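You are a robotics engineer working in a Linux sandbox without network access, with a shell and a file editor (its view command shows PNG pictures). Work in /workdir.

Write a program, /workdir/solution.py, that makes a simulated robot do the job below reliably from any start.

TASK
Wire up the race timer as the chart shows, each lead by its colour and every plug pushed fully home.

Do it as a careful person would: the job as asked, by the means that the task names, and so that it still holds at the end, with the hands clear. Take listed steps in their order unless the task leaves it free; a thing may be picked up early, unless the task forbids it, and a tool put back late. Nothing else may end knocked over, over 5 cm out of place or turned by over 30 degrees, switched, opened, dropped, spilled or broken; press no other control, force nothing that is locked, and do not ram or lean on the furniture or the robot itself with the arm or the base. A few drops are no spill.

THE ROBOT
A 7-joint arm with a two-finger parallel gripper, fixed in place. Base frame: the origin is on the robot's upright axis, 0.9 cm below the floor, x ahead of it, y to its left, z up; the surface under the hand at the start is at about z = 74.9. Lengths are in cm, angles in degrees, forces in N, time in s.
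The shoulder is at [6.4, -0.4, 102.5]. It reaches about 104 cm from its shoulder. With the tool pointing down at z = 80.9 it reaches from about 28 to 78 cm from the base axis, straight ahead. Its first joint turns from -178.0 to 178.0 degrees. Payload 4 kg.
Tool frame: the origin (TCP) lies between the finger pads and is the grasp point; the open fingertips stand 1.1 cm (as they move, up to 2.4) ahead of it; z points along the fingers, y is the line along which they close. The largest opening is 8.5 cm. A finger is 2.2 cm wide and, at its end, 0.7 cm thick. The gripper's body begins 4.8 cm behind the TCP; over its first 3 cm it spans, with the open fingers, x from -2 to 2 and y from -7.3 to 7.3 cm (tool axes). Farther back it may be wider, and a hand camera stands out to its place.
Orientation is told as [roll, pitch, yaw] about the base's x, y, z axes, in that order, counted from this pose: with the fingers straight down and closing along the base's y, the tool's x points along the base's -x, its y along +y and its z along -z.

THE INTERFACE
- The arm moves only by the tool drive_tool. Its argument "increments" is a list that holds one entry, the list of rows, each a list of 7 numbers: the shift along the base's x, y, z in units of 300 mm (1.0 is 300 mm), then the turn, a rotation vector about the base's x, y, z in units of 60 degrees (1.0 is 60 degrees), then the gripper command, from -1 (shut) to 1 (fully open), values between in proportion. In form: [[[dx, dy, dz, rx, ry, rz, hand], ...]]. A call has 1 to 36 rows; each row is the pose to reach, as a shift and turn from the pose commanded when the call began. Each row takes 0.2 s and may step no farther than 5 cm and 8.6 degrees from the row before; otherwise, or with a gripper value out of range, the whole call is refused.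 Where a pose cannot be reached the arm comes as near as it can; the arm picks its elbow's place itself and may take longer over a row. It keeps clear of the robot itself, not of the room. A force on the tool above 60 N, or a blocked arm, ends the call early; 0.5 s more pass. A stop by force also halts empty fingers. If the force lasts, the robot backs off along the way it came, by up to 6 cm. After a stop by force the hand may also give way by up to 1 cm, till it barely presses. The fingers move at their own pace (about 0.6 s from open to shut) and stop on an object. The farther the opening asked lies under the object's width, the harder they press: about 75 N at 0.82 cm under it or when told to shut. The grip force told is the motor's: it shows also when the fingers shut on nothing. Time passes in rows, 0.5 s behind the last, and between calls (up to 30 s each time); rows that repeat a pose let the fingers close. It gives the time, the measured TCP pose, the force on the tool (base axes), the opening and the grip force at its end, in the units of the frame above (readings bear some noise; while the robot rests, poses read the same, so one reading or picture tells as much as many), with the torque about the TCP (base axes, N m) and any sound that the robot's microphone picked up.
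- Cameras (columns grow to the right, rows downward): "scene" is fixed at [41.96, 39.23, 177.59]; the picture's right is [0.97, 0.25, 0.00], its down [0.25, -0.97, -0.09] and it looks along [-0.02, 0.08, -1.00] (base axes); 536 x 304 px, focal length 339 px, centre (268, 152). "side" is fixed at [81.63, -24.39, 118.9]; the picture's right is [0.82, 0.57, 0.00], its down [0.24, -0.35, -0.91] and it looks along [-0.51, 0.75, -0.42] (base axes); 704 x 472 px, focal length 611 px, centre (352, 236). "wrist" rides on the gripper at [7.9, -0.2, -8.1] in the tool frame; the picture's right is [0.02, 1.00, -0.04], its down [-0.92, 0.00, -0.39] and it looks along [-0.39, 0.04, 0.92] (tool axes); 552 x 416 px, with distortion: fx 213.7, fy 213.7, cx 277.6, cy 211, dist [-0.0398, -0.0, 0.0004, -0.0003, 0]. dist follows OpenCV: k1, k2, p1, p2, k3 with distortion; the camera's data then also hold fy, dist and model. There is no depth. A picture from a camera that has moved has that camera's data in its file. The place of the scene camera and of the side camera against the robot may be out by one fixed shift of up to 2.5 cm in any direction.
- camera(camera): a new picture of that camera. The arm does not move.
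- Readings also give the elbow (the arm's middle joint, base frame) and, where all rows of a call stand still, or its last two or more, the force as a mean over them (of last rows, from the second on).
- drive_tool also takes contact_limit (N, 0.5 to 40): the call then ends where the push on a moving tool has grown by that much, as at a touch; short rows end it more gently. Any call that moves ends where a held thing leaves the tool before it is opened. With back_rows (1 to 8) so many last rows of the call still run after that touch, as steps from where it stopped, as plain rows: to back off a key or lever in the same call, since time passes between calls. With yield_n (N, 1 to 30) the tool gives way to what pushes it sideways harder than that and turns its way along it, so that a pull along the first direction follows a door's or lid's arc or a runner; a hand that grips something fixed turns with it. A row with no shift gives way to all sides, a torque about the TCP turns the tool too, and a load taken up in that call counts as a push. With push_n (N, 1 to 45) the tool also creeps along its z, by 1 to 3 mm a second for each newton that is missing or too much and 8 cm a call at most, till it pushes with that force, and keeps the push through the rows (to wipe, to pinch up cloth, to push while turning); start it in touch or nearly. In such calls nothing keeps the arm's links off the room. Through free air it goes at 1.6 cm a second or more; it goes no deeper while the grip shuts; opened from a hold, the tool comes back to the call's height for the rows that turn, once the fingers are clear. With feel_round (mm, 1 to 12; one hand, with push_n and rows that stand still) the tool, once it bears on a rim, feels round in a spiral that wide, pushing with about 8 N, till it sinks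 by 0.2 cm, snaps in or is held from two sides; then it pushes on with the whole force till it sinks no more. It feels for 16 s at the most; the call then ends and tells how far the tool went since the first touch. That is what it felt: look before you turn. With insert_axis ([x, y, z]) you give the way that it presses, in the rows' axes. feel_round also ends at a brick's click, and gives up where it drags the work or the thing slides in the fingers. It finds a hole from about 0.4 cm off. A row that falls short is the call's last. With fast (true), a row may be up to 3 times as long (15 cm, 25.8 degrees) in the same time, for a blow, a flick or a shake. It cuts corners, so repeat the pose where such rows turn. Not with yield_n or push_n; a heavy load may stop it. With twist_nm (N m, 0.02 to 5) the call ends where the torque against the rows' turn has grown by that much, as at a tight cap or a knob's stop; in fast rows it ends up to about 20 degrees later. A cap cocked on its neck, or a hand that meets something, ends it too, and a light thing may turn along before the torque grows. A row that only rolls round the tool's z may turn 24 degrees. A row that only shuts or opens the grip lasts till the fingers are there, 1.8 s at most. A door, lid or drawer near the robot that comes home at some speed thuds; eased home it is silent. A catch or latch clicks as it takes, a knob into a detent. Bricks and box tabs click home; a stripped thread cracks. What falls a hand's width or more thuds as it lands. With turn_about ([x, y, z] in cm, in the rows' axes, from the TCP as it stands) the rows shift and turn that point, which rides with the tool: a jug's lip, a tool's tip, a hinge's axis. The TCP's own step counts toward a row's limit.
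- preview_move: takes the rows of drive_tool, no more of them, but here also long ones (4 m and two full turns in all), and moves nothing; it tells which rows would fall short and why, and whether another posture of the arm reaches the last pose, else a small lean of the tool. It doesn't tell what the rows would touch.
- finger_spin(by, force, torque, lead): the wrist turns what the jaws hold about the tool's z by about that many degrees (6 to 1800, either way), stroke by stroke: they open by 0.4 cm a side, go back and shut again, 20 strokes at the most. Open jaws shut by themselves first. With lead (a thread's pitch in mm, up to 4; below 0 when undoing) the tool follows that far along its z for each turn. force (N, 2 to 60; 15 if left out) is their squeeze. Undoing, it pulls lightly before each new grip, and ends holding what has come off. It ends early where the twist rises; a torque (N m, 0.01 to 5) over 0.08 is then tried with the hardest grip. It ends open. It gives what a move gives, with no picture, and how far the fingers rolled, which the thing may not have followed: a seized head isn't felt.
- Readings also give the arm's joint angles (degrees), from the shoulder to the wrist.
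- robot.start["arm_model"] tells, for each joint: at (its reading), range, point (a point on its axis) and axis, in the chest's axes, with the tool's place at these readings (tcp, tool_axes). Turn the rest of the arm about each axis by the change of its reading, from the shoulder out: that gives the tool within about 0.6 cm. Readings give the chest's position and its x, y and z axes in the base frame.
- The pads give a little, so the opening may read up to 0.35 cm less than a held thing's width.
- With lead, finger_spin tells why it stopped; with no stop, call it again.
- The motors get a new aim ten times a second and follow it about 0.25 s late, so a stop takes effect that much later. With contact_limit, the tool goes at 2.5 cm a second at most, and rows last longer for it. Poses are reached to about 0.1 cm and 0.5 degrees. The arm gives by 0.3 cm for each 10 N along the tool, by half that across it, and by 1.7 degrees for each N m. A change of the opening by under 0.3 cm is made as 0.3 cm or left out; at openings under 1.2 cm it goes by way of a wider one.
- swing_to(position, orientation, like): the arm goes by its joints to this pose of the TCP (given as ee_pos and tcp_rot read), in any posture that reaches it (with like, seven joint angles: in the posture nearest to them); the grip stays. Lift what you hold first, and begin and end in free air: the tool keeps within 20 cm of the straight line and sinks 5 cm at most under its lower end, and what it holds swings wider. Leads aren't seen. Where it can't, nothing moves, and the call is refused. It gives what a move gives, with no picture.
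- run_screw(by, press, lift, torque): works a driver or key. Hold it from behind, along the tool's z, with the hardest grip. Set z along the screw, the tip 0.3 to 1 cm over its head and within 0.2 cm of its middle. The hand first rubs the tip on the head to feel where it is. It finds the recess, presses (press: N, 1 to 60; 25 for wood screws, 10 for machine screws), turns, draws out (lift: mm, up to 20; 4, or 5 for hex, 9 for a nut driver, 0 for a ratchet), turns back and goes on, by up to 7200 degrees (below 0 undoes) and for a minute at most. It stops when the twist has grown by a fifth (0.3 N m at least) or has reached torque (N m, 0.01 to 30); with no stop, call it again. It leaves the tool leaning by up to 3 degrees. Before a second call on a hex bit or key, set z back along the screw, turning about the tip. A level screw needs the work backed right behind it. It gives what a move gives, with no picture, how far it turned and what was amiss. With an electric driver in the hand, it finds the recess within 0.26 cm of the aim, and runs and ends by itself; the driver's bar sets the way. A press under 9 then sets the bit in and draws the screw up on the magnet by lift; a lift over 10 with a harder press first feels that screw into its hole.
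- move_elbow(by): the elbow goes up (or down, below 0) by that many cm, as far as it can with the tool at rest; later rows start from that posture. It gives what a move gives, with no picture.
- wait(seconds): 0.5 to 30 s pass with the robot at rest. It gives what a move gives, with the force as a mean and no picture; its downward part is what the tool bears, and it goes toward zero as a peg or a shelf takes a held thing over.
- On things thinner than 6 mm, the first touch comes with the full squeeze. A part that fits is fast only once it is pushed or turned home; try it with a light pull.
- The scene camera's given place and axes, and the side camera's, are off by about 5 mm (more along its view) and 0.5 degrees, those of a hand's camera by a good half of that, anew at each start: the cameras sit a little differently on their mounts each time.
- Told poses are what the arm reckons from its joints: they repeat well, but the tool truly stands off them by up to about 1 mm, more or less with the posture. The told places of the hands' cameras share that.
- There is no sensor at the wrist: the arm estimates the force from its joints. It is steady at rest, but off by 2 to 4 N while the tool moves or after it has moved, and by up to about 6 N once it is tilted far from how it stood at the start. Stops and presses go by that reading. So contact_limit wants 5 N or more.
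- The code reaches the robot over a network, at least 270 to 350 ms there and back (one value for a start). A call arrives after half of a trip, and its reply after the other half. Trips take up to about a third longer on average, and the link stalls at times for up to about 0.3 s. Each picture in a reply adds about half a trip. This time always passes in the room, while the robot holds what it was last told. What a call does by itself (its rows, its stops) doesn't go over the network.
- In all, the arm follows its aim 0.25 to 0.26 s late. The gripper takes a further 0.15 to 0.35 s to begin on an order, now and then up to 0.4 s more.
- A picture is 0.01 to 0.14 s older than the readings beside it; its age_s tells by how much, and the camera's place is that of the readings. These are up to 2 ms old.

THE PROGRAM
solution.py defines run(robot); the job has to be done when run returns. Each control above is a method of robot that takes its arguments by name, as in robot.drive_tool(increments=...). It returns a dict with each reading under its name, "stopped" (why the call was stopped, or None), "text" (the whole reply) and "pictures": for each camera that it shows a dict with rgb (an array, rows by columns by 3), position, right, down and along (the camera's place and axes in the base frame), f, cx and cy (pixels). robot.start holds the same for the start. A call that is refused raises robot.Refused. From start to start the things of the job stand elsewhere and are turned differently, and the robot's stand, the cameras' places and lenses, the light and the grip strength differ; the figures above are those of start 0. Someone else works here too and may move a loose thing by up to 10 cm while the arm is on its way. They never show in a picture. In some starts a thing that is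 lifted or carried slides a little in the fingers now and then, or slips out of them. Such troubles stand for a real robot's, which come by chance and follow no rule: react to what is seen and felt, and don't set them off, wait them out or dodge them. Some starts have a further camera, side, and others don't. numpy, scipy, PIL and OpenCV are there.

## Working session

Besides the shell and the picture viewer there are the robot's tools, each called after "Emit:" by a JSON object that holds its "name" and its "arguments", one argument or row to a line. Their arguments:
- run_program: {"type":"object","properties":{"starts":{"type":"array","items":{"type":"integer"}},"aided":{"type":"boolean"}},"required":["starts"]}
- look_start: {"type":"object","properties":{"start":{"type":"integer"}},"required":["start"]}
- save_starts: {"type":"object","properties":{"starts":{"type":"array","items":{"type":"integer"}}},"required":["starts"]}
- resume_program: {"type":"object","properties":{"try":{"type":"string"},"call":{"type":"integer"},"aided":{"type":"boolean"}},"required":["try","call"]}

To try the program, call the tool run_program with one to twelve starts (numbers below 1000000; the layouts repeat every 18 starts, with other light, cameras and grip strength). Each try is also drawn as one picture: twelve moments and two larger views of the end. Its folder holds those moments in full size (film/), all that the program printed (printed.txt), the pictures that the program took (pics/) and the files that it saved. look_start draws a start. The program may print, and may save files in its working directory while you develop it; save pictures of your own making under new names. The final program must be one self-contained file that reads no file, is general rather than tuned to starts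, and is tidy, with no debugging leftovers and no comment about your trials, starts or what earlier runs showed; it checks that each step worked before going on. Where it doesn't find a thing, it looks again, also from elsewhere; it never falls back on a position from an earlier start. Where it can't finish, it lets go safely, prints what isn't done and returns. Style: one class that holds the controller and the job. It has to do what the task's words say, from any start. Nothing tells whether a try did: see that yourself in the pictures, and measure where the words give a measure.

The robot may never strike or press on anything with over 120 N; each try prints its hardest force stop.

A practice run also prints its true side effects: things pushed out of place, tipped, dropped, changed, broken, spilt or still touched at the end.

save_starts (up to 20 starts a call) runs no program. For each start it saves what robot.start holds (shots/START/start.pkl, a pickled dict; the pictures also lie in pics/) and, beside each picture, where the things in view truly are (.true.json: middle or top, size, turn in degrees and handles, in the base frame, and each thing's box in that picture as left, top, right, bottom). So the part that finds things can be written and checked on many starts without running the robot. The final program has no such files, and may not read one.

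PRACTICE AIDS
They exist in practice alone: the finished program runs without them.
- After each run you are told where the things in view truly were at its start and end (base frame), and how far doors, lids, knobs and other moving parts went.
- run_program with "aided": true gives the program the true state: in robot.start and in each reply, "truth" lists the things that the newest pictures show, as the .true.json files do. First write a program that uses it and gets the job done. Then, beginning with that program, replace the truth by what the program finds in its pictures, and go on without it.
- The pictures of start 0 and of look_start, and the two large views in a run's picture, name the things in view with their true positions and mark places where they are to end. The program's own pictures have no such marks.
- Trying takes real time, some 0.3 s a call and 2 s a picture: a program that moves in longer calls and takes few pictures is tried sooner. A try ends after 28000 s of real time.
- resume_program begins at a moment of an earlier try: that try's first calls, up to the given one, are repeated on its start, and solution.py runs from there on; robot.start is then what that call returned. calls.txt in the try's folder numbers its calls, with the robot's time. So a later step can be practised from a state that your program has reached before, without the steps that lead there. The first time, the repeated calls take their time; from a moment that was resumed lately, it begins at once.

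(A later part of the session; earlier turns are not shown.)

```bash
cd /workdir && cat src/d_row.py src/e_leads.py
```

```text
    # ------------------------------------------------------------------ the units and the chart

    def ring_scores(self, view, middle, half_size, grain):
        """How much each point of a level square looks like a socket: a pale ring round a dark hole."""
        rim = int(1.4 / grain)
        steps = np.arange(-int(half_size / grain) - rim, int(half_size / grain) + rim + 1) * grain
        points = middle + np.stack([*np.meshgrid(steps, steps), np.zeros((len(steps),) * 2)], -1)
        pixels, _ = self.project(view, points)
        patch = self.sample(np.sqrt(view.rgb.min(-1).astype(np.float32)), pixels)
        radius = np.hypot(*np.mgrid[-rim:rim + 1, -rim:rim + 1]) * grain
        ring = np.clip((RING_RADIUS - radius) / 0.2 + 0.5, 0, 1) * np.clip((radius - 0.33) / 0.2 + 0.5, 0, 1)
        scores = cv2.matchTemplate(patch - patch.mean(), ring.astype(np.float32), cv2.TM_CCOEFF_NORMED)
        inner = np.s_[rim:-rim, rim:-rim]
        contrast = (ndimage.maximum_filter(patch, 2 * rim) - ndimage.minimum_filter(patch, 2 * rim))[inner]
        return scores * (self.in_picture(view, pixels[inner], 6) & (contrast > 1.0)), points[inner]

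    @staticmethod
    def socket_places(size):
        """Where the sockets lie along the row; the timer's own spread with its size."""
        return np.array([place * (size if len(name) == 1 else 1.0) for name, place in SOCKETS.items()])

    def match_row(self, view):
        """Looks for the pattern of eight sockets in one picture; gives how many fit, its middle, way and size."""
        middle = np.array([*self.shoulder[:2], self.bench + HOUSING_HEIGHT])
        scores, points = self.ring_scores(view, middle, 90.0, 0.2)
        peaks = (scores == ndimage.maximum_filter(scores, 9)) & (scores > 0.45)
        order = np.argsort(-scores[peaks])[:40]
        rings, weights = points[peaks][order], scores[peaks][order]
        a, b = np.triu_indices(len(rings), 1)
        spans = np.linalg.norm(rings[b] - rings[a], axis=-1)
        best = Record(score=0.0, count=0)
        for size in np.arange(0.9, 1.07, 0.015):
            places = self.socket_places(size)
            for first, second in combinations(places, 2):
                pairs = np.flatnonzero((spans > 15) & (np.abs(spans / (second - first) - 0.98) < 0.08))
                if len(pairs) == 0:
                    continue
                ways = (rings[b[pairs]] - rings[a[pairs]]) / (second - first)
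                spots = rings[a[pairs], None] + (places - first)[:, None] * ways[:, None]
                misses = np.linalg.norm(spots[:, :, None] - rings, axis=-1)
                fits = (weights * np.clip(1.5 - misses / 0.4, 0, 1)).max(-1)
                k = fits.sum(-1).argmax()
                if fits[k].sum() > best.score:
                    middle = view.position + (spots[k].mean(0) - view.position) / np.linalg.norm(ways[k])
                    best = Record(score=fits[k].sum(), count=int((fits[k] > 0.25).sum()), middle=middle,
                                  way=self.unit(ways[k]), size=size)
        return best

    def set_row(self, middle, way, size):
        """The row's frame: x away from the robot, y along the row, its origin level with the sockets."""
        away = np.cross(way, UP)
        away *= np.sign(away @ (middle - self.shoulder))
        boxes = [(np.array([0.0, place, -HOUSING_HEIGHT * size]),
                  np.array([HOUSING_HALF_DEPTH, half, HOUSING_HEIGHT]) * size, paint) for place, half, paint in HOUSINGS]
        self.row = Record(origin=middle, axes=np.array([away, way, UP]).T, size=size, boxes=boxes,
                          away=away, way=way, heading=float(self.azimuth(away)))
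        self.bench = middle[2] - HOUSING_HEIGHT * size
        self.sockets = {name: middle + way * place for name, place in zip(SOCKETS, self.socket_places(size))}

    def find_row(self):
        """Finds the row roughly: in the first pictures, or else by panning the hand camera high over the bench."""
        def views():
            for name in ("scene", "wrist"):
                yield self.make_view(self.robot.start["pictures"][name])
            here = self.azimuth(self.aim_position - self.shoulder)
            for heading in sorted(range(-60, 91, 30), key=lambda heading: abs(heading - here)):
                position = self.shoulder + self.level(heading) * 36 + UP * 7
                if self.travel(self.inverse(position, self.leaning(heading, 18), 0.0, 1)):
                    yield self.photo()
                    yield self.make_view(self.robot.camera(camera="scene")["pictures"]["scene"])

        for view in views():
            match = self.match_row(view)
            if match.count < 6:
                continue
            across = np.cross(match.way, UP)
            spots = np.array([[match.middle + match.way * (end + a) + across * b
                               for a in (-2.2, 2.2) for b in (-1, 0, 1)] for end in (SOCKETS["START"], SOCKETS["GOAL"])])
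            paint = np.median(self.sample(view.rgb, self.project(view, spots)[0]), 1) + 1.0
            greenness = paint[:, 1] / paint[:, 0]
            self.set_row(match.middle, match.way * np.sign(greenness[0] - greenness[1]), match.size)
            yield

    def find_ring(self, view, guess, reach):
        """The pixel of the socket near the guessed point, or None."""
        scores, points = self.ring_scores(view, guess, reach, 0.05)
        i, j = np.unravel_index(scores.argmax(), scores.shape)
        if scores[i, j] < 0.68 or min(i, j) == 0 or max(i, j) == len(scores) - 1:
            return None
        shift = [(low - high) / (2 * (low + high - 2 * peak) - 1e-9)
                 for low, peak, high in (scores[i, j - 1:j + 2], scores[i - 1:i + 2, j])]
        pixel = self.project(view, points[i, j] + np.array([*shift, 0.0]) * 0.05)[0]
        return pixel if self.in_picture(view, pixel, 14) else None

    def adjust_row(self, views, reach):
        """Fits the row and the hand camera's mounting to the sockets in the pictures; tells whether they agree."""
        sightings = [(view, index, pixel) for view in views for index, point in enumerate(self.sockets.values())
                     for pixel in [self.find_ring(view, point, reach)] if pixel is not None]
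        if len(sightings) < 6:
            return False
        start = np.r_[self.row.origin, self.azimuth(self.row.way), self.row.size, self.mount_error]

        def misses(x):
            for view in views:
                self.place_view(view, x[5:])
            points = x[:3] + np.outer(self.socket_places(x[4]), self.level(x[3]))
            errors = [self.project(view, points[index])[0] - pixel for view, index, pixel in sightings]
            return np.r_[np.ravel(errors) / 0.4, x[5:8] / 0.2, x[8:] / 0.3, (x[2] - start[2]) / 2.0]

        fit = least_squares(misses, start, loss="soft_l1", f_scale=1.5, x_scale="jac")
        self.set_row(fit.x[:3], self.level(fit.x[3]), fit.x[4])
        self.mount_error = fit.x[5:]
        return np.median(np.abs(misses(fit.x)[:-7])) < 2.0 and len(sightings) >= 2 * len(views)

    def chart_pose(self, guesses):
        """Origin (middle of the lower edge) and axes of the board for rows of: away, along, turn."""
        origin = self.row.origin + guesses[..., :2] @ self.row.axes.T[:2]
        origin[..., 2] = self.bench
        return origin, self.turn(2, self.row.heading - 90 + guesses[..., 2]) @ self.turn(0, CHART_SLOPE)

    def read_chart(self, view):
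        """Finds the chart by its four coloured lines and reads which colour joins which sockets."""
        tints, brightness = self.tints(view)
        gaps = np.dstack([ndimage.distance_transform_edt(tint < 0.25 * brightness + 4) for tint in tints.values()])
        heights = [line[0] for line in CHART_LINES]
        on = np.array([(x, y, 0.0) for y in heights for x in np.linspace(-7.7, 6.9, 8)])
        off = np.array([(x, y + rise, 0.0) for y in heights for x, rise in ((-9.5, 0), (8.7, 0), (-4, -1.8), (4, -1.8))])

        def gaps_at(guesses, points):
            origin, axes = self.chart_pose(guesses)
            pixels, depth = self.project(view, origin[:, None] + points @ np.swapaxes(axes, 1, 2) * guesses[:, 3:, None])
            found = self.sample(gaps, pixels) * (depth / view.focal[0])[..., None]
            return np.where(self.in_picture(view, pixels)[..., None], np.minimum(found, 3.0), 3.0)

        def judge(guesses):
            lines = gaps_at(guesses, on).reshape(len(guesses), 4, -1, 4).mean(2)
            stray = np.maximum(0.6 - gaps_at(guesses, off).min(-1), 0).mean(-1)
            return lines.min(2).mean(1) + lines.min(1).mean(1) + 2 * stray, lines

        guesses = np.array(list(product(np.arange(12, 46, 1.5), np.arange(-30, 31, 2.5), range(-35, 36, 7), [1.0])))
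        for width in (1.0, 0.7, 0.5, 0.3, 0.2, 0.1):
            leaders = guesses[np.argsort(judge(guesses)[0])[:20]]
            guesses = np.repeat(leaders, 60, 0) + self.random.normal(size=(1200, 4)) * [1.0, 1.5, 4.0, 0.02] * width
            guesses = np.vstack([leaders, guesses])
            guesses[:, 3] = np.clip(guesses[:, 3], 0.9, 1.1)
        costs, lines = judge(guesses)
        best = costs.argmin()
        colours = [list(HUES)[k] for k in lines[best].argmin(1)]
        if costs[best] > 0.5 or len(set(colours)) < 4:
            return False
        origin, axes = self.chart_pose(guesses[best])
        self.chart = Record(origin=origin, axes=axes, half_width=CHART_HALF_WIDTH * guesses[best, 3])
        self.wiring = {colour: line[1:] for colour, line in zip(colours, CHART_LINES)}
        return True

    def find_chart(self):
        for aside, tilt, height in ((0, 55, 32), (20, 50, 32), (-20, 50, 32), (0, 42, 40)):
            heading = self.azimuth(self.row.origin + self.row.away * 30 - self.shoulder)
            position = self.shoulder + self.level(heading + aside) * 47
            position[2] = self.bench + height
            joints = self.inverse_near(position, self.leaning(heading - aside, tilt), np.zeros(7))
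            if self.travel(joints) and self.read_chart(self.photo()):
                return True
        return False

    def survey(self):
        """Finds the sockets and the chart, and calibrates the hand camera on the sockets."""
        for _ in self.find_row():
            view = self.look_at(self.row.origin, 40, spread=0.2, wish=self.leaning(self.row.heading, 12))
            match = self.match_row(view)
            if match.count >= 5:
                self.set_row(match.middle, match.way * np.sign(match.way @ self.row.way), match.size)
                break
        else:
            return False
        if not self.find_chart():
            return False
        views = [view]
        for along, turned, tilt in ((20, 55, 5), (22, -20, 40), (14, -65, 10), (-20, -55, 5), (-22, 20, 40), (-14, 65, 10)):
            target = self.row.origin + self.row.way * along
            wish = self.leaning(self.azimuth(target - self.shoulder) + turned, tilt)
            views.append(self.look_at(target, 21, spread=0.3, wish=wish))
            self.adjust_row(views, 1.5)
        return self.adjust_row(views, 0.5)

    # ------------------------------------------------------------------ seeing the leads

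    def tints(self, view):
        """For each lead colour, how strongly every pixel shows it with the bench taken as grey; and the brightness."""
        spots = np.array(list(product(np.arange(6.0, 18), np.arange(-36.0, 37, 2), [-HOUSING_HEIGHT])))
        pixels = self.project(view, self.row.origin + spots @ self.row.axes.T)[0]
        pixels = pixels[self.in_picture(view, pixels)]
        samples = self.sample(view.rgb, pixels[None])[0].astype(float) if len(pixels) else np.zeros((0, 3))
        samples = samples[(samples.min(-1) > 60) & (samples.max(-1) < 250)]
        if len(samples) > 100:
            self.grey = np.median(samples / samples.mean(-1, keepdims=True), 0)
        rgb = cv2.GaussianBlur(view.rgb.astype(np.float32), (0, 0), 0.6) / self.grey.astype(np.float32)
        a, b = rgb[..., 0] - (rgb[..., 1] + rgb[..., 2]) / 2, (rgb[..., 1] - rgb[..., 2]) * 0.866
        hue, chroma = np.degrees(np.arctan2(b, a)), np.hypot(a, b)
        return {colour: chroma * ((hue - low) % 360 < high - low) for colour, (low, high) in HUES.items()}, rgb.max(-1)

    def layer(self, view, colour):
        """What a picture of the hand camera tells of one lead, pixel by pixel."""
        if view.layers is None:
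            view.layers = self.make_layers(view)
        return view.layers[colour]

    def make_layers(self, view):
        rays = self.pixel_rays @ view.axes.T
        housings = self.housing_hits(view.position, rays, 0.3)
        eye, ways = (view.position - self.chart.origin) @ self.chart.axes, rays @ self.chart.axes
        on_chart = eye + ways * (eye[2] / np.maximum(-ways[..., 2:], 1e-6))
        lines = (np.abs(on_chart[..., 0]) < 11) & (np.abs(on_chart[..., 1] - 17) < 11)
        eye, ways = (view.position - self.row.origin) @ self.row.axes, rays @ self.row.axes
        landing = (eye + ways * ((view.position[2] - self.bench) / np.maximum(-ways[..., 2:], 1e-6)))[..., :2]
        room = ((landing < BENCH_FROM) | (landing > BENCH_TO)).any(-1) & np.isinf(np.min(housings, 0))
        eye, ways = (view.position - view.tool[0]) @ view.tool[1], rays @ view.tool[1]
        to_fingers = (eye[0] - FINGER_HALF_WIDTH) / np.maximum(-ways[..., 0], 1e-6)
        aside, ahead = np.abs(eye[1] + ways[..., 1] * to_fingers), eye[2] + ways[..., 2] * to_fingers
        fingers = (ahead < FINGER_TIP + 0.3) & (aside < view.opening / 2 + 1.7 + 2.5 * np.maximum(-ahead, 0))
        clear = np.min(housings + [np.where(fingers, to_fingers, 999.0)], 0).astype(np.float32)

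        tints, brightness = self.tints(view)
        faint = {colour: tint > (0.27 if colour in WARM else 0.13) * brightness + 4 for colour, tint in tints.items()}
        painted = {paint: np.isfinite(hit) for hit, (_, _, paint) in zip(housings, self.row.boxes)}
        doubt = {colour: lines | painted.get(colour, False) | (room & (colour in WARM)) for colour in HUES}
        layers = {}
        for colour, tint in tints.items():
            cover = np.minimum((tint - 2) / (0.42 * brightness + 2), tint / (0.85 * ndimage.maximum_filter(tint, 5) + 1))
            vivid = ndimage.binary_opening(tint > (0.42 if colour in WARM else 0.26) * brightness + 3, np.ones((2, 2)))
            cover = np.clip(2 * cover - 0.5, 0, 1) * ndimage.binary_dilation(vivid, iterations=2)
            others = np.any([faint[name] & ~doubt[name] for name in HUES if name != colour], 0)
            known = ~(ndimage.binary_dilation(faint[colour] & doubt[colour]) | (others & (cover < 0.5)))
            layers[colour] = Record(cover=cover, known=known, clear=clear, faint=faint[colour] & known)
        return layers

    def votes(self, points, views, colour, radius):
        """In how many pictures a ball of this radius about each point has the colour, and in how many it has not."""
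        hits, misses = np.zeros(len(points), int), np.zeros(len(points), int)
        for view in views:
            layer = self.layer(view, colour)
            chosen = np.flatnonzero(misses < 2)
            pixels, depth = self.project(view, points[chosen])
            inside = self.in_picture(view, pixels, 2) & (depth < 48)
            chosen, scale = chosen[inside], depth[inside] / view.focal[0]
            at = tuple(np.rint(pixels[inside].T[::-1]).astype(int))
            in_sight = layer.clear[at] > np.linalg.norm(points[chosen] - view.position, axis=-1)
            if radius > CORD_RADIUS:
                thickness = ndimage.distance_transform_edt((layer.cover > 0.5) & layer.known)[at] * scale
                sure = (thickness > radius) & (thickness < 3 * radius)
                maybe = ndimage.distance_transform_edt(layer.faint | ~layer.known)[at] * scale > radius / 2
            else:
                sure = ndimage.distance_transform_edt(~layer.faint)[at] * scale < 0.1
                maybe = sure | ~layer.known[at]
            hits[chosen] += sure & in_sight
            misses[chosen] += ~maybe & in_sight
        return hits, misses

    def free_space(self, middle, reach, grain):
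        """A grid of the points over the bench, within reach of a point, where a lead could be."""
        steps = np.arange(-reach, reach + grain, grain)
        heights = np.arange(0.3, 19.0, grain) + self.bench - middle[2]
        points = middle + np.stack(np.meshgrid(steps, steps, heights), -1).reshape(-1, 3)
        points = points[np.linalg.norm(points - middle, axis=-1) < reach]
        return points[(self.chart_gap(points) > -1.0) & ((points - self.row.origin) @ self.row.away > BENCH_FROM[0])]

    def trace_leads(self, views, middle, reach):
        """Brings the points of all cords near a place up to date."""
        grid = self.free_space(middle, reach, 0.45)
        for colour, old in self.lead_points.items():
            hits, misses = self.votes(grid, views, colour, 0.0)
            new = grid[(hits >= np.where(grid[:, 2] < self.bench + 1.0, 2, 3)) & (misses == 0)]
            points = np.vstack([new, old[self.votes(old, views, colour, 0.0)[1] == 0]])
            self.lead_points[colour] = points[np.unique(np.rint(points / 0.45), axis=0, return_index=True)[1]]

    def cutout(self, view, colour, middle, grain):
        """The lead's cover round a point, as if the camera looked straight at it, on a grid in cm."""
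        layer = self.layer(view, colour)
        distance = np.linalg.norm(middle - view.position)
        sight = (middle - view.position) / distance
        right = self.unit(np.cross(view.axes[:, 1], sight))
        axes = np.array([right, np.cross(sight, right), sight]).T
        steps = np.arange(-3.4, 3.41, grain)
        grid = np.stack(np.meshgrid(steps, steps), -1)
        pixels = self.project(view, middle + grid @ axes.T[:2])[0]
        cover = self.sample(layer.cover, pixels)
        usable = (self.in_picture(view, pixels) & (self.sample(layer.known.astype(np.float32), pixels) > 0.9)
                  & ((self.sample(layer.clear, pixels) > distance) | (cover > 0.9))
                  & (np.linalg.norm(grid, axis=-1) < 3.45))
        return Record(eye=view.position, axes=axes, distance=distance, grid=grid[usable], cover=cover[usable],
                      blur=max(1.5 * grain, 1.5 * distance / view.focal[0]), weight=grain * min(1.0, 16 / distance))

    def outline(self, cutout, colour, position, axes):
        """How far each point of a cutout lies outside a plug with this pose; many poses may be given at once."""
        half = BODY_HALF * self.row.size
        pin_length, pin_radius = np.array(PINS[colour]) * self.row.size
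        marks = [-half[2] - 0.1, -half[2] - SLEEVE_LENGTH, -half[2] - SLEEVE_LENGTH - 0.5,
                 half[2] + 0.1, half[2] + pin_length - pin_radius]
        points = np.vstack([np.array(list(product((-1, 1), repeat=3))) * (half - BODY_ROUNDING), np.outer(marks, UP)])
        local = (position[..., None, :] + points @ np.swapaxes(axes, -1, -2) - cutout.eye) @ cutout.axes
        scale = cutout.distance / local[..., 2:]
        flat = local[..., :2] * scale

        def rod(first, last, first_radius, last_radius):
            start, span = flat[..., first, None, :], (flat[..., last, :] - flat[..., first, :])[..., None, :]
            share = np.clip(((cutout.grid - start) * span).sum(-1) / ((span * span).sum(-1) + 1e-9), 0, 1)
            radius = first_radius * scale[..., first, :] * (1 - share) + last_radius * scale[..., last, :] * share
            return np.linalg.norm(cutout.grid - start - share[..., None] * span, axis=-1) - radius

        ends = np.array([(a, a + step) for step in (1, 2, 4) for a in range(8) if not a & step])
        normals = self.unit(flat[..., ends[:, 0], ::-1] - flat[..., ends[:, 1], ::-1]) * [1, -1]
        normals = np.swapaxes(np.concatenate([normals, -normals], -2), -1, -2)
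        body = (cutout.grid @ normals - (flat[..., :8, :] @ normals).max(-2, keepdims=True)).max(-1) - BODY_ROUNDING
        outside = np.minimum(body, np.minimum(rod(8, 9, *SLEEVE_RADII), rod(9, 10, CORD_RADIUS, CORD_RADIUS)))
        facing = (axes[..., 2] * (cutout.eye - position)).sum(-1, keepdims=True) > half[2]
        return np.maximum(outside, np.where(facing, -rod(11, 12, pin_radius, pin_radius), -9.0))

    def mismatch(self, cutouts, colour, position, axes, reach=np.inf):
        """The cover that a plug would give less what is seen; colour farther than reach from it doesn't count."""
        parts = []
        for cutout in cutouts:
            outside = self.outline(cutout, colour, position, axes)
            expected = np.clip(0.5 - outside / cutout.blur, 0, 1)
            parts.append((expected - cutout.cover) * np.clip(1 - outside / reach, 0, 1) * cutout.weight)
        return np.concatenate(parts, -1)

    def flaw(self, cutouts, colour, position, axes):
        """How badly a plug's pose fits: the colour that is lacking on it or found beside it, as a share of its area."""
        wrong, area = 0.1, 1e-6
        for cutout in cutouts:
            outside = self.outline(cutout, colour, position, axes)
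            expected = np.clip(0.5 - outside / cutout.blur, 0, 1)
            wrong += np.abs(expected - cutout.cover)[outside < 0.5].sum() * cutout.weight ** 2
            area += expected.sum() * cutout.weight ** 2
        return wrong / area

    def fit_plug(self, views, colour, position, axes, grain=0.1, flat=False):
        """Refines a plug's pose on several pictures; one that lies flat can only shift and turn on the bench."""
        cutouts = [self.cutout(view, colour, position, grain) for view in views]
        freedom = np.array([1, 1, 0, 0, 0, 1]) if flat else np.ones(6)

        def pose(x):
            return position + (x * freedom)[:3], Rotation.from_rotvec((x * freedom)[3:]).as_matrix() @ axes

        fit = least_squares(lambda x: np.r_[self.mismatch(cutouts, colour, *pose(x)), x * 0.03], np.zeros(6),
                            max_nfev=15, ftol=1e-3)
        position, axes = pose(fit.x)
        return Record(colour=colour, position=position, axes=axes, flat=flat, cord=0.0,
                      flaw=self.flaw(cutouts, colour, position, axes))

    def plug_at(self, views, colour, position):
        """The plug that fits best near a point, whichever way it is turned."""
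        index = np.arange(150)
        ways = self.turn(2, index * 137.508) @ self.turn(1, np.degrees(np.arccos(1 - (2 * index + 1) / len(index))))
        turns = np.concatenate([ways, ways @ self.turn(2, 45.0)])
        cutouts = [self.cutout(view, colour, position, 0.3) for view in views]
        costs = (self.mismatch(cutouts, colour, position[None], turns) ** 2).sum(-1)
        plugs = []
        for _ in range(3):
            axes = turns[costs.argmin()]
            costs[turns[:, :, 2] @ axes[:, 2] > 0.7] = np.inf
            plugs.append(self.fit_plug(views, colour, position, axes, 0.2))
        best = min(plugs, key=lambda plug: plug.flaw)
        changes = (np.eye(3), self.turn(2, 30.0), self.turn(2, -30.0), self.turn(0, 180.0))
        best = min((self.fit_plug(views, colour, best.position, best.axes @ change) for change in changes),
                   key=lambda plug: plug.flaw)
        rise = best.position[2] - self.bench - BODY_HALF[0] * self.row.size
        if rise < 0.45 and abs(best.axes[2, 2]) < 0.35:
            axes = self.turn(2, self.azimuth(best.axes[:, 2])) @ self.turn(1, 90.0)
            lying = self.fit_plug(views, colour, best.position - UP * rise, axes, flat=True)
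            if lying.flaw < best.flaw + (0.07 if abs(best.axes[2, 2]) < 0.05 else 0.04):
                return lying
        return best

    def find_plugs(self, views, colour, middle, reach):
        """The loose plugs of one colour that the pictures show within reach of a point."""
        grid = self.free_space(middle, reach, 0.45)
        hits, misses = self.votes(grid, views, colour, 0.5)
        likely = (hits >= 2) & (misses <= (hits >= 4))
        points, weights = grid[likely], (hits - 2 * misses)[likely] ** 2.0
        weights *= self.housing_gap(points) > 0.3
        plugs, taken = [], [self.seat_of(name) for name in self.seated]
        for seat in taken:
            weights *= np.linalg.norm(points - seat, axis=-1) > 2.0
        near = cKDTree(points).query_ball_point(points, 0.8)
        for _ in range(5):
            if not weights.any():
                break
            cluster = max(near, key=lambda members: weights[members].sum())
            centre = np.average(points[cluster], 0, weights[cluster])
            weights *= np.linalg.norm(points - centre, axis=-1) > 2.0
            plug = self.plug_at(views, colour, centre)
            if plug.flaw < 0.33 and all(np.linalg.norm(plug.position - other) > 1.3 for other in taken):
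                plugs.append(plug)
                taken.append(plug.position)
        return sorted(plugs, key=lambda plug: plug.flaw)

    def vacant(self, name, views):
        """Whether the pictures show that no plug of its colour stands in a socket."""
        column = self.sockets[name] + np.outer((0.7, 1.6, 2.5), UP)
        return (self.votes(column, views, self.seated[name], 0.0)[1] >= 2).any()

    def dragging(self, views):
        """Whether a lead hangs on the hand: it then covers the same pixels beside the fingers in every picture."""
        sight = views[0].axes.T @ views[0].tool[1] @ self.unit(-self.lens_position)
        near = self.pixel_rays @ sight > 0.9
        return any((np.all([self.layer(view, colour).faint for view in views], 0) & near).sum() > 250 for colour in HUES)

    def fit_held(self, view, grip):
        """Measures how the plug sits between the jaws, as hold and slant; its distance from the lens doesn't show."""
        position, axes = view.tool
        layer = self.layer(view, grip.colour)
        layer.clear = np.full_like(layer.clear, 999.0)
        layer.cover = np.maximum(layer.cover, ndimage.binary_erosion(layer.faint))
        layer.known = layer.known & ((view.rgb.max(-1) > 45) | (layer.cover > 0.7))
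        expected, sight = np.r_[grip.hold, grip.slant], self.unit(grip.hold - self.lens_position)

        def pose(x):
            return position + x[..., :3] @ axes.T, axes @ self.turn(1, -x[..., 3])

        def misfit(x, cutouts):
            return np.concatenate([self.mismatch(cutouts, grip.colour, *pose(x), reach=0.7),
                                   (x - expected) * [0.15, 0.5, 0.15, 0.01],
                                   3 * (x[..., :3] - grip.hold) @ sight[:, None]], -1)

        coarse, fine = ([self.cutout(view, grip.colour, pose(expected)[0], grain)] for grain in (0.15, 0.06))
        guesses = np.array([expected + np.r_[np.cross(sight, [0, 1, 0]) * shift, turned]
                            for shift in np.arange(-1.5, 1.6, 0.15) for turned in range(-30, 31, 5)])
        guess = guesses[(misfit(guesses, coarse) ** 2).sum(-1).argmin()]
        fit = min((least_squares(misfit, x, x_scale=[1, 1, 1, 30], max_nfev=20, ftol=1e-4, args=[fine])
                   for x in (expected, guess)), key=lambda fit: fit.cost)
        return fit.x[:3], fit.x[3], self.flaw(fine, grip.colour, *pose(fit.x))
```

```bash
cd /workdir && cat src/f_plan.py
```

```text
    # ------------------------------------------------------------------ planning
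    # A grip holds a plug's middle at `hold` in the tool frame, its pin turned by `slant` from the fingers' way,
    # away from the camera. With the pin upright, the tool therefore leans by that slant.

    def seat_of(self, name):
        """The middle of a plug's body when it is home in this socket."""
        return self.sockets[name] + UP * (BODY_HALF[2] * self.row.size + SEAT_GAP)

    def pin_length(self, colour):
        return PINS[colour][0] * self.row.size

    def carry_height(self, colour):
        return self.seat_of("A")[2] + self.pin_length(colour) + 1.3

    def anchor_of(self, colour):
        """Where the lead's other plug is seated, or None."""
        return next((self.seat_of(name) for name in self.wiring[colour] if name in self.seated), None)

    def span_of(self, colour):
        return np.linalg.norm(np.subtract(*(self.sockets[name] for name in self.wiring[colour])))

    def postures(self, positions, axes):
        """For each row of positions with the same axes: the joint angles in six postures, and what each costs."""
        joints = np.array([self.inverse(positions, axes[:, None], swivel, flip)
                           for swivel in (0.0, -30.0, 30.0) for flip in (1, -1)])
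        room, spread = self.joint_room(joints).min(-1), np.ptp(joints, axis=2).max(-1)
        costs = (0.03 * np.abs(joints[..., 0, 2]) + 0.012 * np.abs(joints[..., 0, 4]) + 0.3 * np.maximum(12 - room, 0)
                 + 0.04 * spread)
        usable = (room > 3) & (spread < 90)
        usable[usable] = self.arm_gap(joints[usable]).min(-1) > 0.5
        return joints, np.where(usable, costs, np.inf)

    def grips(self, plug, slants, opening, shifts):
        """The ways in which the plug can be taken with this opening."""
        side, roll, slant, shift = np.array(list(product((0, 90, 180, 270), (0, -12, 12, -24, 24), slants, shifts))).T
        axes = plug.axes @ self.turn(2, side + roll) @ self.turn(1, slant)
        position = plug.position + np.outer(shift, plug.axes[:, 2]) - axes[..., 2] * 1.5
        lowest = self.finger_height(position, axes, opening)
        on_housing = self.housing_gap(np.array([*plug.position[:2], self.bench + 1.0])) < 0
        floor = self.row.origin[2] if on_housing else self.bench
        upward = UP - axes[..., 1] * axes[:, 2, 1:2]
        position += upward * (np.maximum(floor + 0.18 - lowest, 0) / np.maximum(upward[:, 2], 0.05))[:, None]
        hold = self.apply(np.swapaxes(axes, 1, 2), plug.position - position)
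        face = np.array(list(product(np.linspace(-0.55, 0.55, 8), [0.0], np.linspace(-1.3, 1.3, 14))))
        face = hold[:, None] + face @ self.turn(1, slant)
        touching = ((np.abs(face[..., 0]) < FINGER_HALF_WIDTH) & (face[..., 2] < FINGER_TIP)).mean(-1)
        costs = (0.12 * np.abs(roll) + 3 * np.abs(shift - shifts[0]) + 25 * np.maximum(0.55 - touching, 0)
                 + 2 * (OPEN - opening))
        keep = (touching > 0.2) & (axes[:, 2, 2] < -0.1)
        position, axes, slant, hold, costs = position[keep], axes[keep], slant[keep], hold[keep], costs[keep]

        stops = np.stack([position - axes[..., 2] * back for back in np.linspace(0, APPROACH, 5)]
                         + [position + UP * LIFT], 1)
        own, others = self.lead_points[plug.colour], self.keep_out(plug.colour)
        own = own[self.box_distance((own - plug.position) @ plug.axes, BODY_HALF + [0, 0, 0.8]) > 0.7]
        solid, soft = self.hand_gaps(stops[:, :5], axes[:, None], opening, np.vstack([own, others]))
        lifted, hooked = self.hand_gaps(stops[:, 5:], axes[:, None], HOLDING, others)
        solid = np.minimum(solid.min(-1), lifted.min(-1))
        costs += (8 * np.maximum(0.6 - solid, 0) + 10 * np.clip(0.4 - soft.min(-1), 0, 1.5)
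                  + 3 * np.clip(0.4 - hooked.min(-1), 0, 1.5) + np.where(solid > 0.1, 0, np.inf))
        joints, posture_costs = self.postures(stops[:, [0, 4, 5]], axes)
        costs = costs + posture_costs
        return [Record(plug=plug, colour=plug.colour, position=position[k], axes=axes[k], slant=slant[k], hold=hold[k],
                       opening=opening, before=joints[i, k, 1], after=joints[i, k, 2], cost=costs[i, k])
                for i, k in np.argwhere(np.isfinite(costs))]

    def best_grips(self, plug, slant_costs, count, shifts=(-0.35, 0.0, 0.35)):
        """So many good grips that differ from each other, the best first."""
        grips = [grip for opening in (OPEN, NARROW) for grip in self.grips(plug, slant_costs, opening, shifts)]
        for grip in grips:
            grip.cost += slant_costs[grip.slant]
        chosen = []
        for grip in sorted(grips, key=lambda grip: grip.cost):
            if len(chosen) < count and all(grip.slant != other.slant or np.abs(grip.after - other.after).max() > 70
                                           for other in chosen):
                chosen.append(grip)
        return chosen

    def seating_goals(self, grip, name):
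        """The postures from which a gripped plug could go into a socket, and what each costs."""
        colour = grip.colour
        seat, anchor = self.seat_of(name), self.anchor_of(colour)
        headings = np.arange(-180.0, 180, 5)
        axes = self.leaning(self.row.heading + headings, grip.slant)
        home = seat - axes @ grip.hold
        # The plug is first held where the camera sees it well, which is not over a housing of its own colour.
        painted = any(paint == colour and place == SOCKETS[name] for place, _, paint in HOUSINGS)
        waiting = home + UP * (self.pin_length(colour) + 1.3) + self.level(self.row.heading + headings) * 6.0 * painted
        stops = np.stack([waiting, home + UP * self.pin_length(colour), home, home - axes[..., 2] * RETREAT], 1)
        joints, costs = self.postures(stops, axes)
        cords = [self.keep_out(colour)] + ([] if anchor is None else [anchor + np.outer((3, 5, 7), UP)])
        solid, soft = (gaps.min(-1) for gaps in self.hand_gaps(stops, axes[:, None], OPEN, np.vstack(cords)))
        costs += (6 * np.maximum(0.8 - solid, 0) + np.where(solid > 0.2, 0, np.inf) + 3 * np.clip(1.2 - soft, 0, 4)
                  + 0.01 * np.abs(headings) + 0.06 * np.maximum(np.abs(headings) - 80, 0))
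        if anchor is None:
            # The stiff cord swings its other plug to the side on which it leaves the hand: best behind the row.
            side = np.sign((grip.plug.tether - grip.position) @ grip.axes[:, 1])
            askew = np.abs(self.wrap(self.azimuth(side * axes[..., 1]) - self.row.heading))
            costs += np.maximum(askew - 35, 0) / self.span_of(colour)
        return joints[:, :, 0][np.isfinite(costs)], costs[np.isfinite(costs)]

    def laying_goals(self, grip):
        """The postures from which a gripped plug could be laid where it is easy to take, and what each costs."""
        plug, count, uniform = grip.plug, 1200, self.random.uniform
        anchor, span = self.anchor_of(plug.colour), self.span_of(plug.colour)
        ends = sorted(SOCKETS[name] for name in self.wiring[plug.colour])
        spots = np.c_[uniform(7, 24, count), uniform(ends[0] - 10, ends[1] + 10, count), np.zeros(count)]
        places = self.row.origin + spots @ self.row.axes.T
        places[:, 2] = self.bench + (4.5 if plug.cord else BODY_HALF[0] * self.row.size)
        if anchor is not None:
            length = max(np.linalg.norm(plug.position - anchor), 0.65 * span + 4.5 if plug.cord else span + 2.5)
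            reach = np.sqrt(max(length ** 2 - (anchor[2] - places[0, 2]) ** 2, 1.0))
            offsets = (places - anchor) * [1, 1, 0]
            places -= self.unit(offsets) * np.maximum(np.linalg.norm(offsets, axis=-1, keepdims=True) - reach, 0)
        # A long cord turns its plug back to the way that it lay.
        leeway = 20 if span > 15 and plug.flat else 180
        headings = self.azimuth(-plug.axes[:, 2]) + uniform(-leeway, leeway, count)
        lying = self.turn(2, headings + 180) @ self.turn(1, 90.0)
        axes = lying @ self.turn(2, 0.0 if grip.slant > 0 else 180.0) @ self.turn(1, grip.slant)
        down = places - axes @ grip.hold
        down[:, 2] += max(0.1, self.bench + 0.2 - self.finger_height(down[0], axes[0]))
        joints, costs = self.postures(np.stack([down + UP * LIFT, down, down - axes[..., 2] * RETREAT], 1), axes)
        again = lying @ self.turn(1, 72.0)
        retake = places + lying[..., 2] * plug.cord - again[..., 2] * 2.2
        outward = self.azimuth(places - self.shoulder)
        farthest = retake + self.level(outward) * 1.5 - again[..., 2] * APPROACH
        costs += np.minimum(self.postures(np.stack([retake, farthest], 1), again)[1].min(0), 10.0)
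        others = self.keep_out(plug.colour)
        for position, tool in ((down, axes), (retake, again)):
            solid, soft = self.hand_gaps(position, tool, OPEN, others)
            costs += np.where(solid > 0.1, 0, np.inf) + 4 * np.clip(1.5 - soft, 0, 3)
        extent = np.linspace(-3, plug.cord + 1.5 + self.pin_length(plug.colour), 8)
        line = places[:, None] + lying[:, None, :, 2] * extent[:, None]
        costs += (4 * np.clip(1.0 - self.lead_gap(line, 0.8, others), 0, 3)
                  + 3 * np.maximum(3.0 - self.solid_gap(line).min(-1), 0)
                  + 2 * np.maximum(7.0 - ((line - self.row.origin) @ self.row.away).min(-1), 0)
                  + 0.2 * np.abs(np.linalg.norm(places - plug.position, axis=-1) - 4.0)
                  + 0.025 * np.abs(self.wrap(headings - outward)))
        if anchor is not None:
            costs += 0.1 * np.maximum(np.abs(self.wrap(headings - self.azimuth(anchor - places))) - 50, 0)
        good = np.isfinite(costs) & (costs <= costs.min() + 12)
        return joints[:, :, 0][good], costs[good]

    def cord_costs(self, grip, places, axes):
        """What it costs that the hand turns on these ways (rows of poses), above all if its cord gets wound round it."""
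        plug = grip.plug
        ways = self.apply(np.swapaxes(axes, -1, -2), plug.tether - places)
        ways = np.concatenate([np.broadcast_to((plug.bight - plug.position) @ grip.axes, ways[:, :1].shape), ways], 1)
        open_side = self.turn(1, 135 - abs(grip.slant))[:, 2] * [np.sign(grip.slant), 1, 1]
        wound = np.abs(np.degrees(np.unwrap(np.arctan2(ways[..., 1], ways @ open_side))))[:, 1:]
        winding = (0.15 * np.maximum(wound[:, -1] - 95, 0) + 2 * np.maximum(wound[:, -1] - 160, 0)
                   + 0.3 * np.maximum(wound.max(-1) - np.maximum(wound[:, 0], 150), 0))
        steps = np.arccos(np.clip(((axes[:, 1:] * axes[:, :-1]).sum((-1, -2)) - 1) / 2, -1, 1))
        return winding * (0.1 if self.anchor_of(grip.colour) is None else 1) + 0.025 * np.degrees(steps.sum(-1))

    def moved_to(self, joints, hold, places):
        """The postures changed at the shoulder and the elbow so that the held point comes to these places."""
        def held(angles):
            position, axes, _ = self.forward(angles)
            return position + axes @ hold

        steps = np.eye(7)[[0, 1, 3]]
        for _ in range(5):
            now = held(joints)
            slopes = np.stack([held(joints + step) - now for step in steps], -1)
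            joints = joints + np.clip(self.apply(np.linalg.pinv(slopes, 0.02), places - now), -15, 15) @ steps
        return joints

    def route_costs(self, routes, grip):
        """Rates routes (rows of postures) for carrying a plug; a route that costs 100 or more can't be taken."""
        shares = np.linspace(0, 1, 6)[:, None]
        joints = (routes[:, :-1, None] * (1 - shares) + routes[:, 1:, None] * shares).reshape(len(routes), -1, 7)
        leads = self.keep_out(grip.colour)
        leads = leads[leads[:, 2] > self.bench + 2.0]
        solid, soft = self.posture_gaps(joints, HOLDING, leads)
        position, axes, _ = self.forward(joints)
        places, pin = position + axes @ grip.hold, axes @ self.turn(1, -grip.slant)[:, 2]
        plug = places[..., None, :] + pin[..., None, :] * np.linspace(-1, 0.9 + self.pin_length(grip.colour), 4)[:, None]
        room = np.minimum(self.solid_gap(plug), plug[..., 2] - self.bench).min(-1) - 0.8
        solid = np.minimum(solid, room + np.maximum(0.2 - room[:, :1], 0) * (np.arange(room.shape[1]) < 4))
        soft = np.minimum(soft, self.lead_gap(plug, 0.8, leads))
        costs = (40 * np.maximum(np.minimum(solid[:, [0, -1]].min(-1), 1.0) - solid.min(-1), 0)
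                 + 30 * np.maximum(1.0 - solid, 0).mean(-1) + np.where(solid[:, 1:].min(-1) < 0, 100, 0)
                 + 3 * np.clip(1.5 - soft.min(-1), 0, 4) + 6 * np.clip(1.5 - soft, 0, 4).mean(-1)
                 + 0.25 * np.linalg.norm(np.diff(places, axis=1), axis=-1).sum(-1)
                 - 0.2 * np.linalg.norm(places[:, -1] - places[:, 0], axis=-1)
                 + 1.5 * np.maximum(places[..., 2].max(-1) - self.carry_height(grip.colour) - 2.0, 0)
                 + 0.012 * np.abs(np.diff(routes, axis=1)).max(-1).sum(-1) + self.cord_costs(grip, places, axes)
                 + np.where(self.joint_room(routes[:, 1:]).min(-1) > 2, 0, 500))
        anchor = self.anchor_of(grip.colour)
        if anchor is not None:
            spans = np.linalg.norm(places - anchor, axis=-1)
            strain = np.maximum(spans.max(-1) - spans[:, [0, -1]].max(-1) - 0.7, 0)
            costs += 5 * strain + 10 * strain ** 2 + 1.5 * np.maximum(0.75 * spans[:, [0, -1]].min(-1) - spans.min(-1), 0)
        return costs

    def plan_route(self, grip, goal):
        """Postures by which a lifted plug gets to the goal, low and clear of things, and what that route costs."""
        start = grip.after
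        position, axes, _ = self.forward(np.array([start, goal]))
        first, last = np.c_[position + axes @ grip.hold, [0.0, 1.0]]
        legs = int(np.clip(max(np.abs(goal - start)[:6].max() / 30, np.linalg.norm(last - first) / 6) + 1, 3, 8))
        t = np.linspace(0, 1, legs + 1)[:, None]
        blend = np.hstack([(1 - t) ** 3, 3 * t * (1 - t) ** 2, 3 * t * t * (1 - t), t ** 3])
        guide = np.linspace(first, last, 4)
        guide[1:3, 2] = self.carry_height(grip.colour) + 1.0
        for width in (1.0, 1.0, 0.7, 0.5, 0.3):
            guides = np.tile(guide, (40, 1, 1))
            guides[1:, 1:3] += self.random.normal(size=(39, 2, 4)) * [5.0, 5.0, 2.5, 0.3] * width
            curves = blend @ guides
            routes = self.moved_to(start + (goal - start) * np.clip(curves[..., 3:], 0, 1), grip.hold, curves[..., :3])
            costs = self.route_costs(routes, grip)
            guide = guides[costs.argmin()]
        return routes[costs.argmin()], costs.min()

    def best_move(self, grips, goals_of):
        """The best grip together with the route to one of its goals, or None."""
        shares, drafts, moves = np.linspace(0, 1, 10)[:, None], [], []
        for grip in grips:
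            goals, costs = goals_of(grip)
            if len(goals):
                position, axes, _ = self.forward(grip.after + (goals[:, None] - grip.after) * shares)
                places = position + axes @ grip.hold
                places = places[:, :1] + (places[:, -1:] - places[:, :1]) * shares
                guesses = costs + self.cord_costs(grip, places, axes) + 0.012 * np.abs(goals - grip.after).max(-1)
                best = guesses.argmin()
                drafts.append((grip.cost + guesses[best], grip.cost + costs[best], grip, goals[best]))
        for guess, cost, grip, goal in sorted(drafts, key=lambda draft: draft[0])[:8]:
            if len(moves) >= 4 or any(move.cost < guess + 4 for move in moves):
                break
            route, route_cost = self.plan_route(grip, goal)
            if route_cost < 100:
                moves.append(Record(grip=grip, route=route, cost=cost + route_cost, socket=None))
        return min(moves, key=lambda move: move.cost, default=None)

    def note_cord(self, plug):
        """Notes to which side the plug's cord first runs (bight) and from where it pulls (tether)."""
        points = np.vstack([self.lead_points[plug.colour], plug.position - plug.axes[:, 2] * 4.0])
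        distances, anchor = np.linalg.norm(points - plug.position, axis=-1), self.anchor_of(plug.colour)
        plug.bight = points[(distances > 3.0) & (distances < 8.0)].mean(0)
        plug.tether = points.mean(0) if anchor is None else anchor + UP * 4.0

    def plan_laying(self, plug):
        """The best way to take a plug and lay it where it is easy to take, or None."""
        self.note_cord(plug)
        slants = {sign * slant: 0.02 * abs(slant - 85) for slant in (50, 65, 80, 95, 110, 130) for sign in (1, -1)}
        return self.best_move(self.best_grips(plug, slants, 6, (0, -0.5, -1.0, 0.5)), self.laying_goals)

    def plan_seating(self, plug, name):
        """The best way to take a plug and put it into a socket, or None."""
        self.note_cord(plug)
        move = self.best_move(self.best_grips(plug, SLANT_COSTS, 30), lambda grip: self.seating_goals(grip, name))
        if move:
            move.socket = name
        return move

    def plan_cord_pull(self, colour, plug):
        """The best way to draw a plug that is hemmed in or hidden (None) into the open by its cord, or None."""
        points, anchor = self.lead_points[colour], self.anchor_of(colour)
        if anchor is not None:
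            points = points[np.linalg.norm((points - anchor)[:, :2], axis=-1) > 5.0]
        if len(points) == 0:
            return None
        origin = points.mean(0) if anchor is None else anchor
        end = plug.position if plug else points[np.linalg.norm(points - origin, axis=-1).argmax()]
        remoteness = np.abs(np.linalg.norm(points - end, axis=-1) - self.random.uniform(3.5, 6.0))
        tried, moves = [], []
        for point in points[np.argsort(remoteness)]:
            piece = points[np.linalg.norm(points - point, axis=-1) < 1.7]
            if len(tried) >= 8 or len(moves) >= 3:
                break
            if len(piece) < 5 or any(np.linalg.norm(point - other) < 1.5 for other in tried):
                continue
            spreads, ways = np.linalg.svd(piece - piece.mean(0), full_matrices=False)[1:]
            if spreads[1] < 0.55 * spreads[0]:
                tried.append(point)
                way = ways[0] if ways[0] @ (end - point) > 0 else -ways[0]
                axes = self.turn(2, self.azimuth(way)) @ self.turn(1, np.degrees(np.arccos(way[2])))
                move = self.plan_laying(Record(colour=colour, position=piece.mean(0), axes=axes, flat=False,
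                                               cord=np.linalg.norm(end - point) + (0.1 if plug else 4.0)))
                moves += [move] if move else []
        return min(moves, key=lambda move: move.cost, default=None)
```

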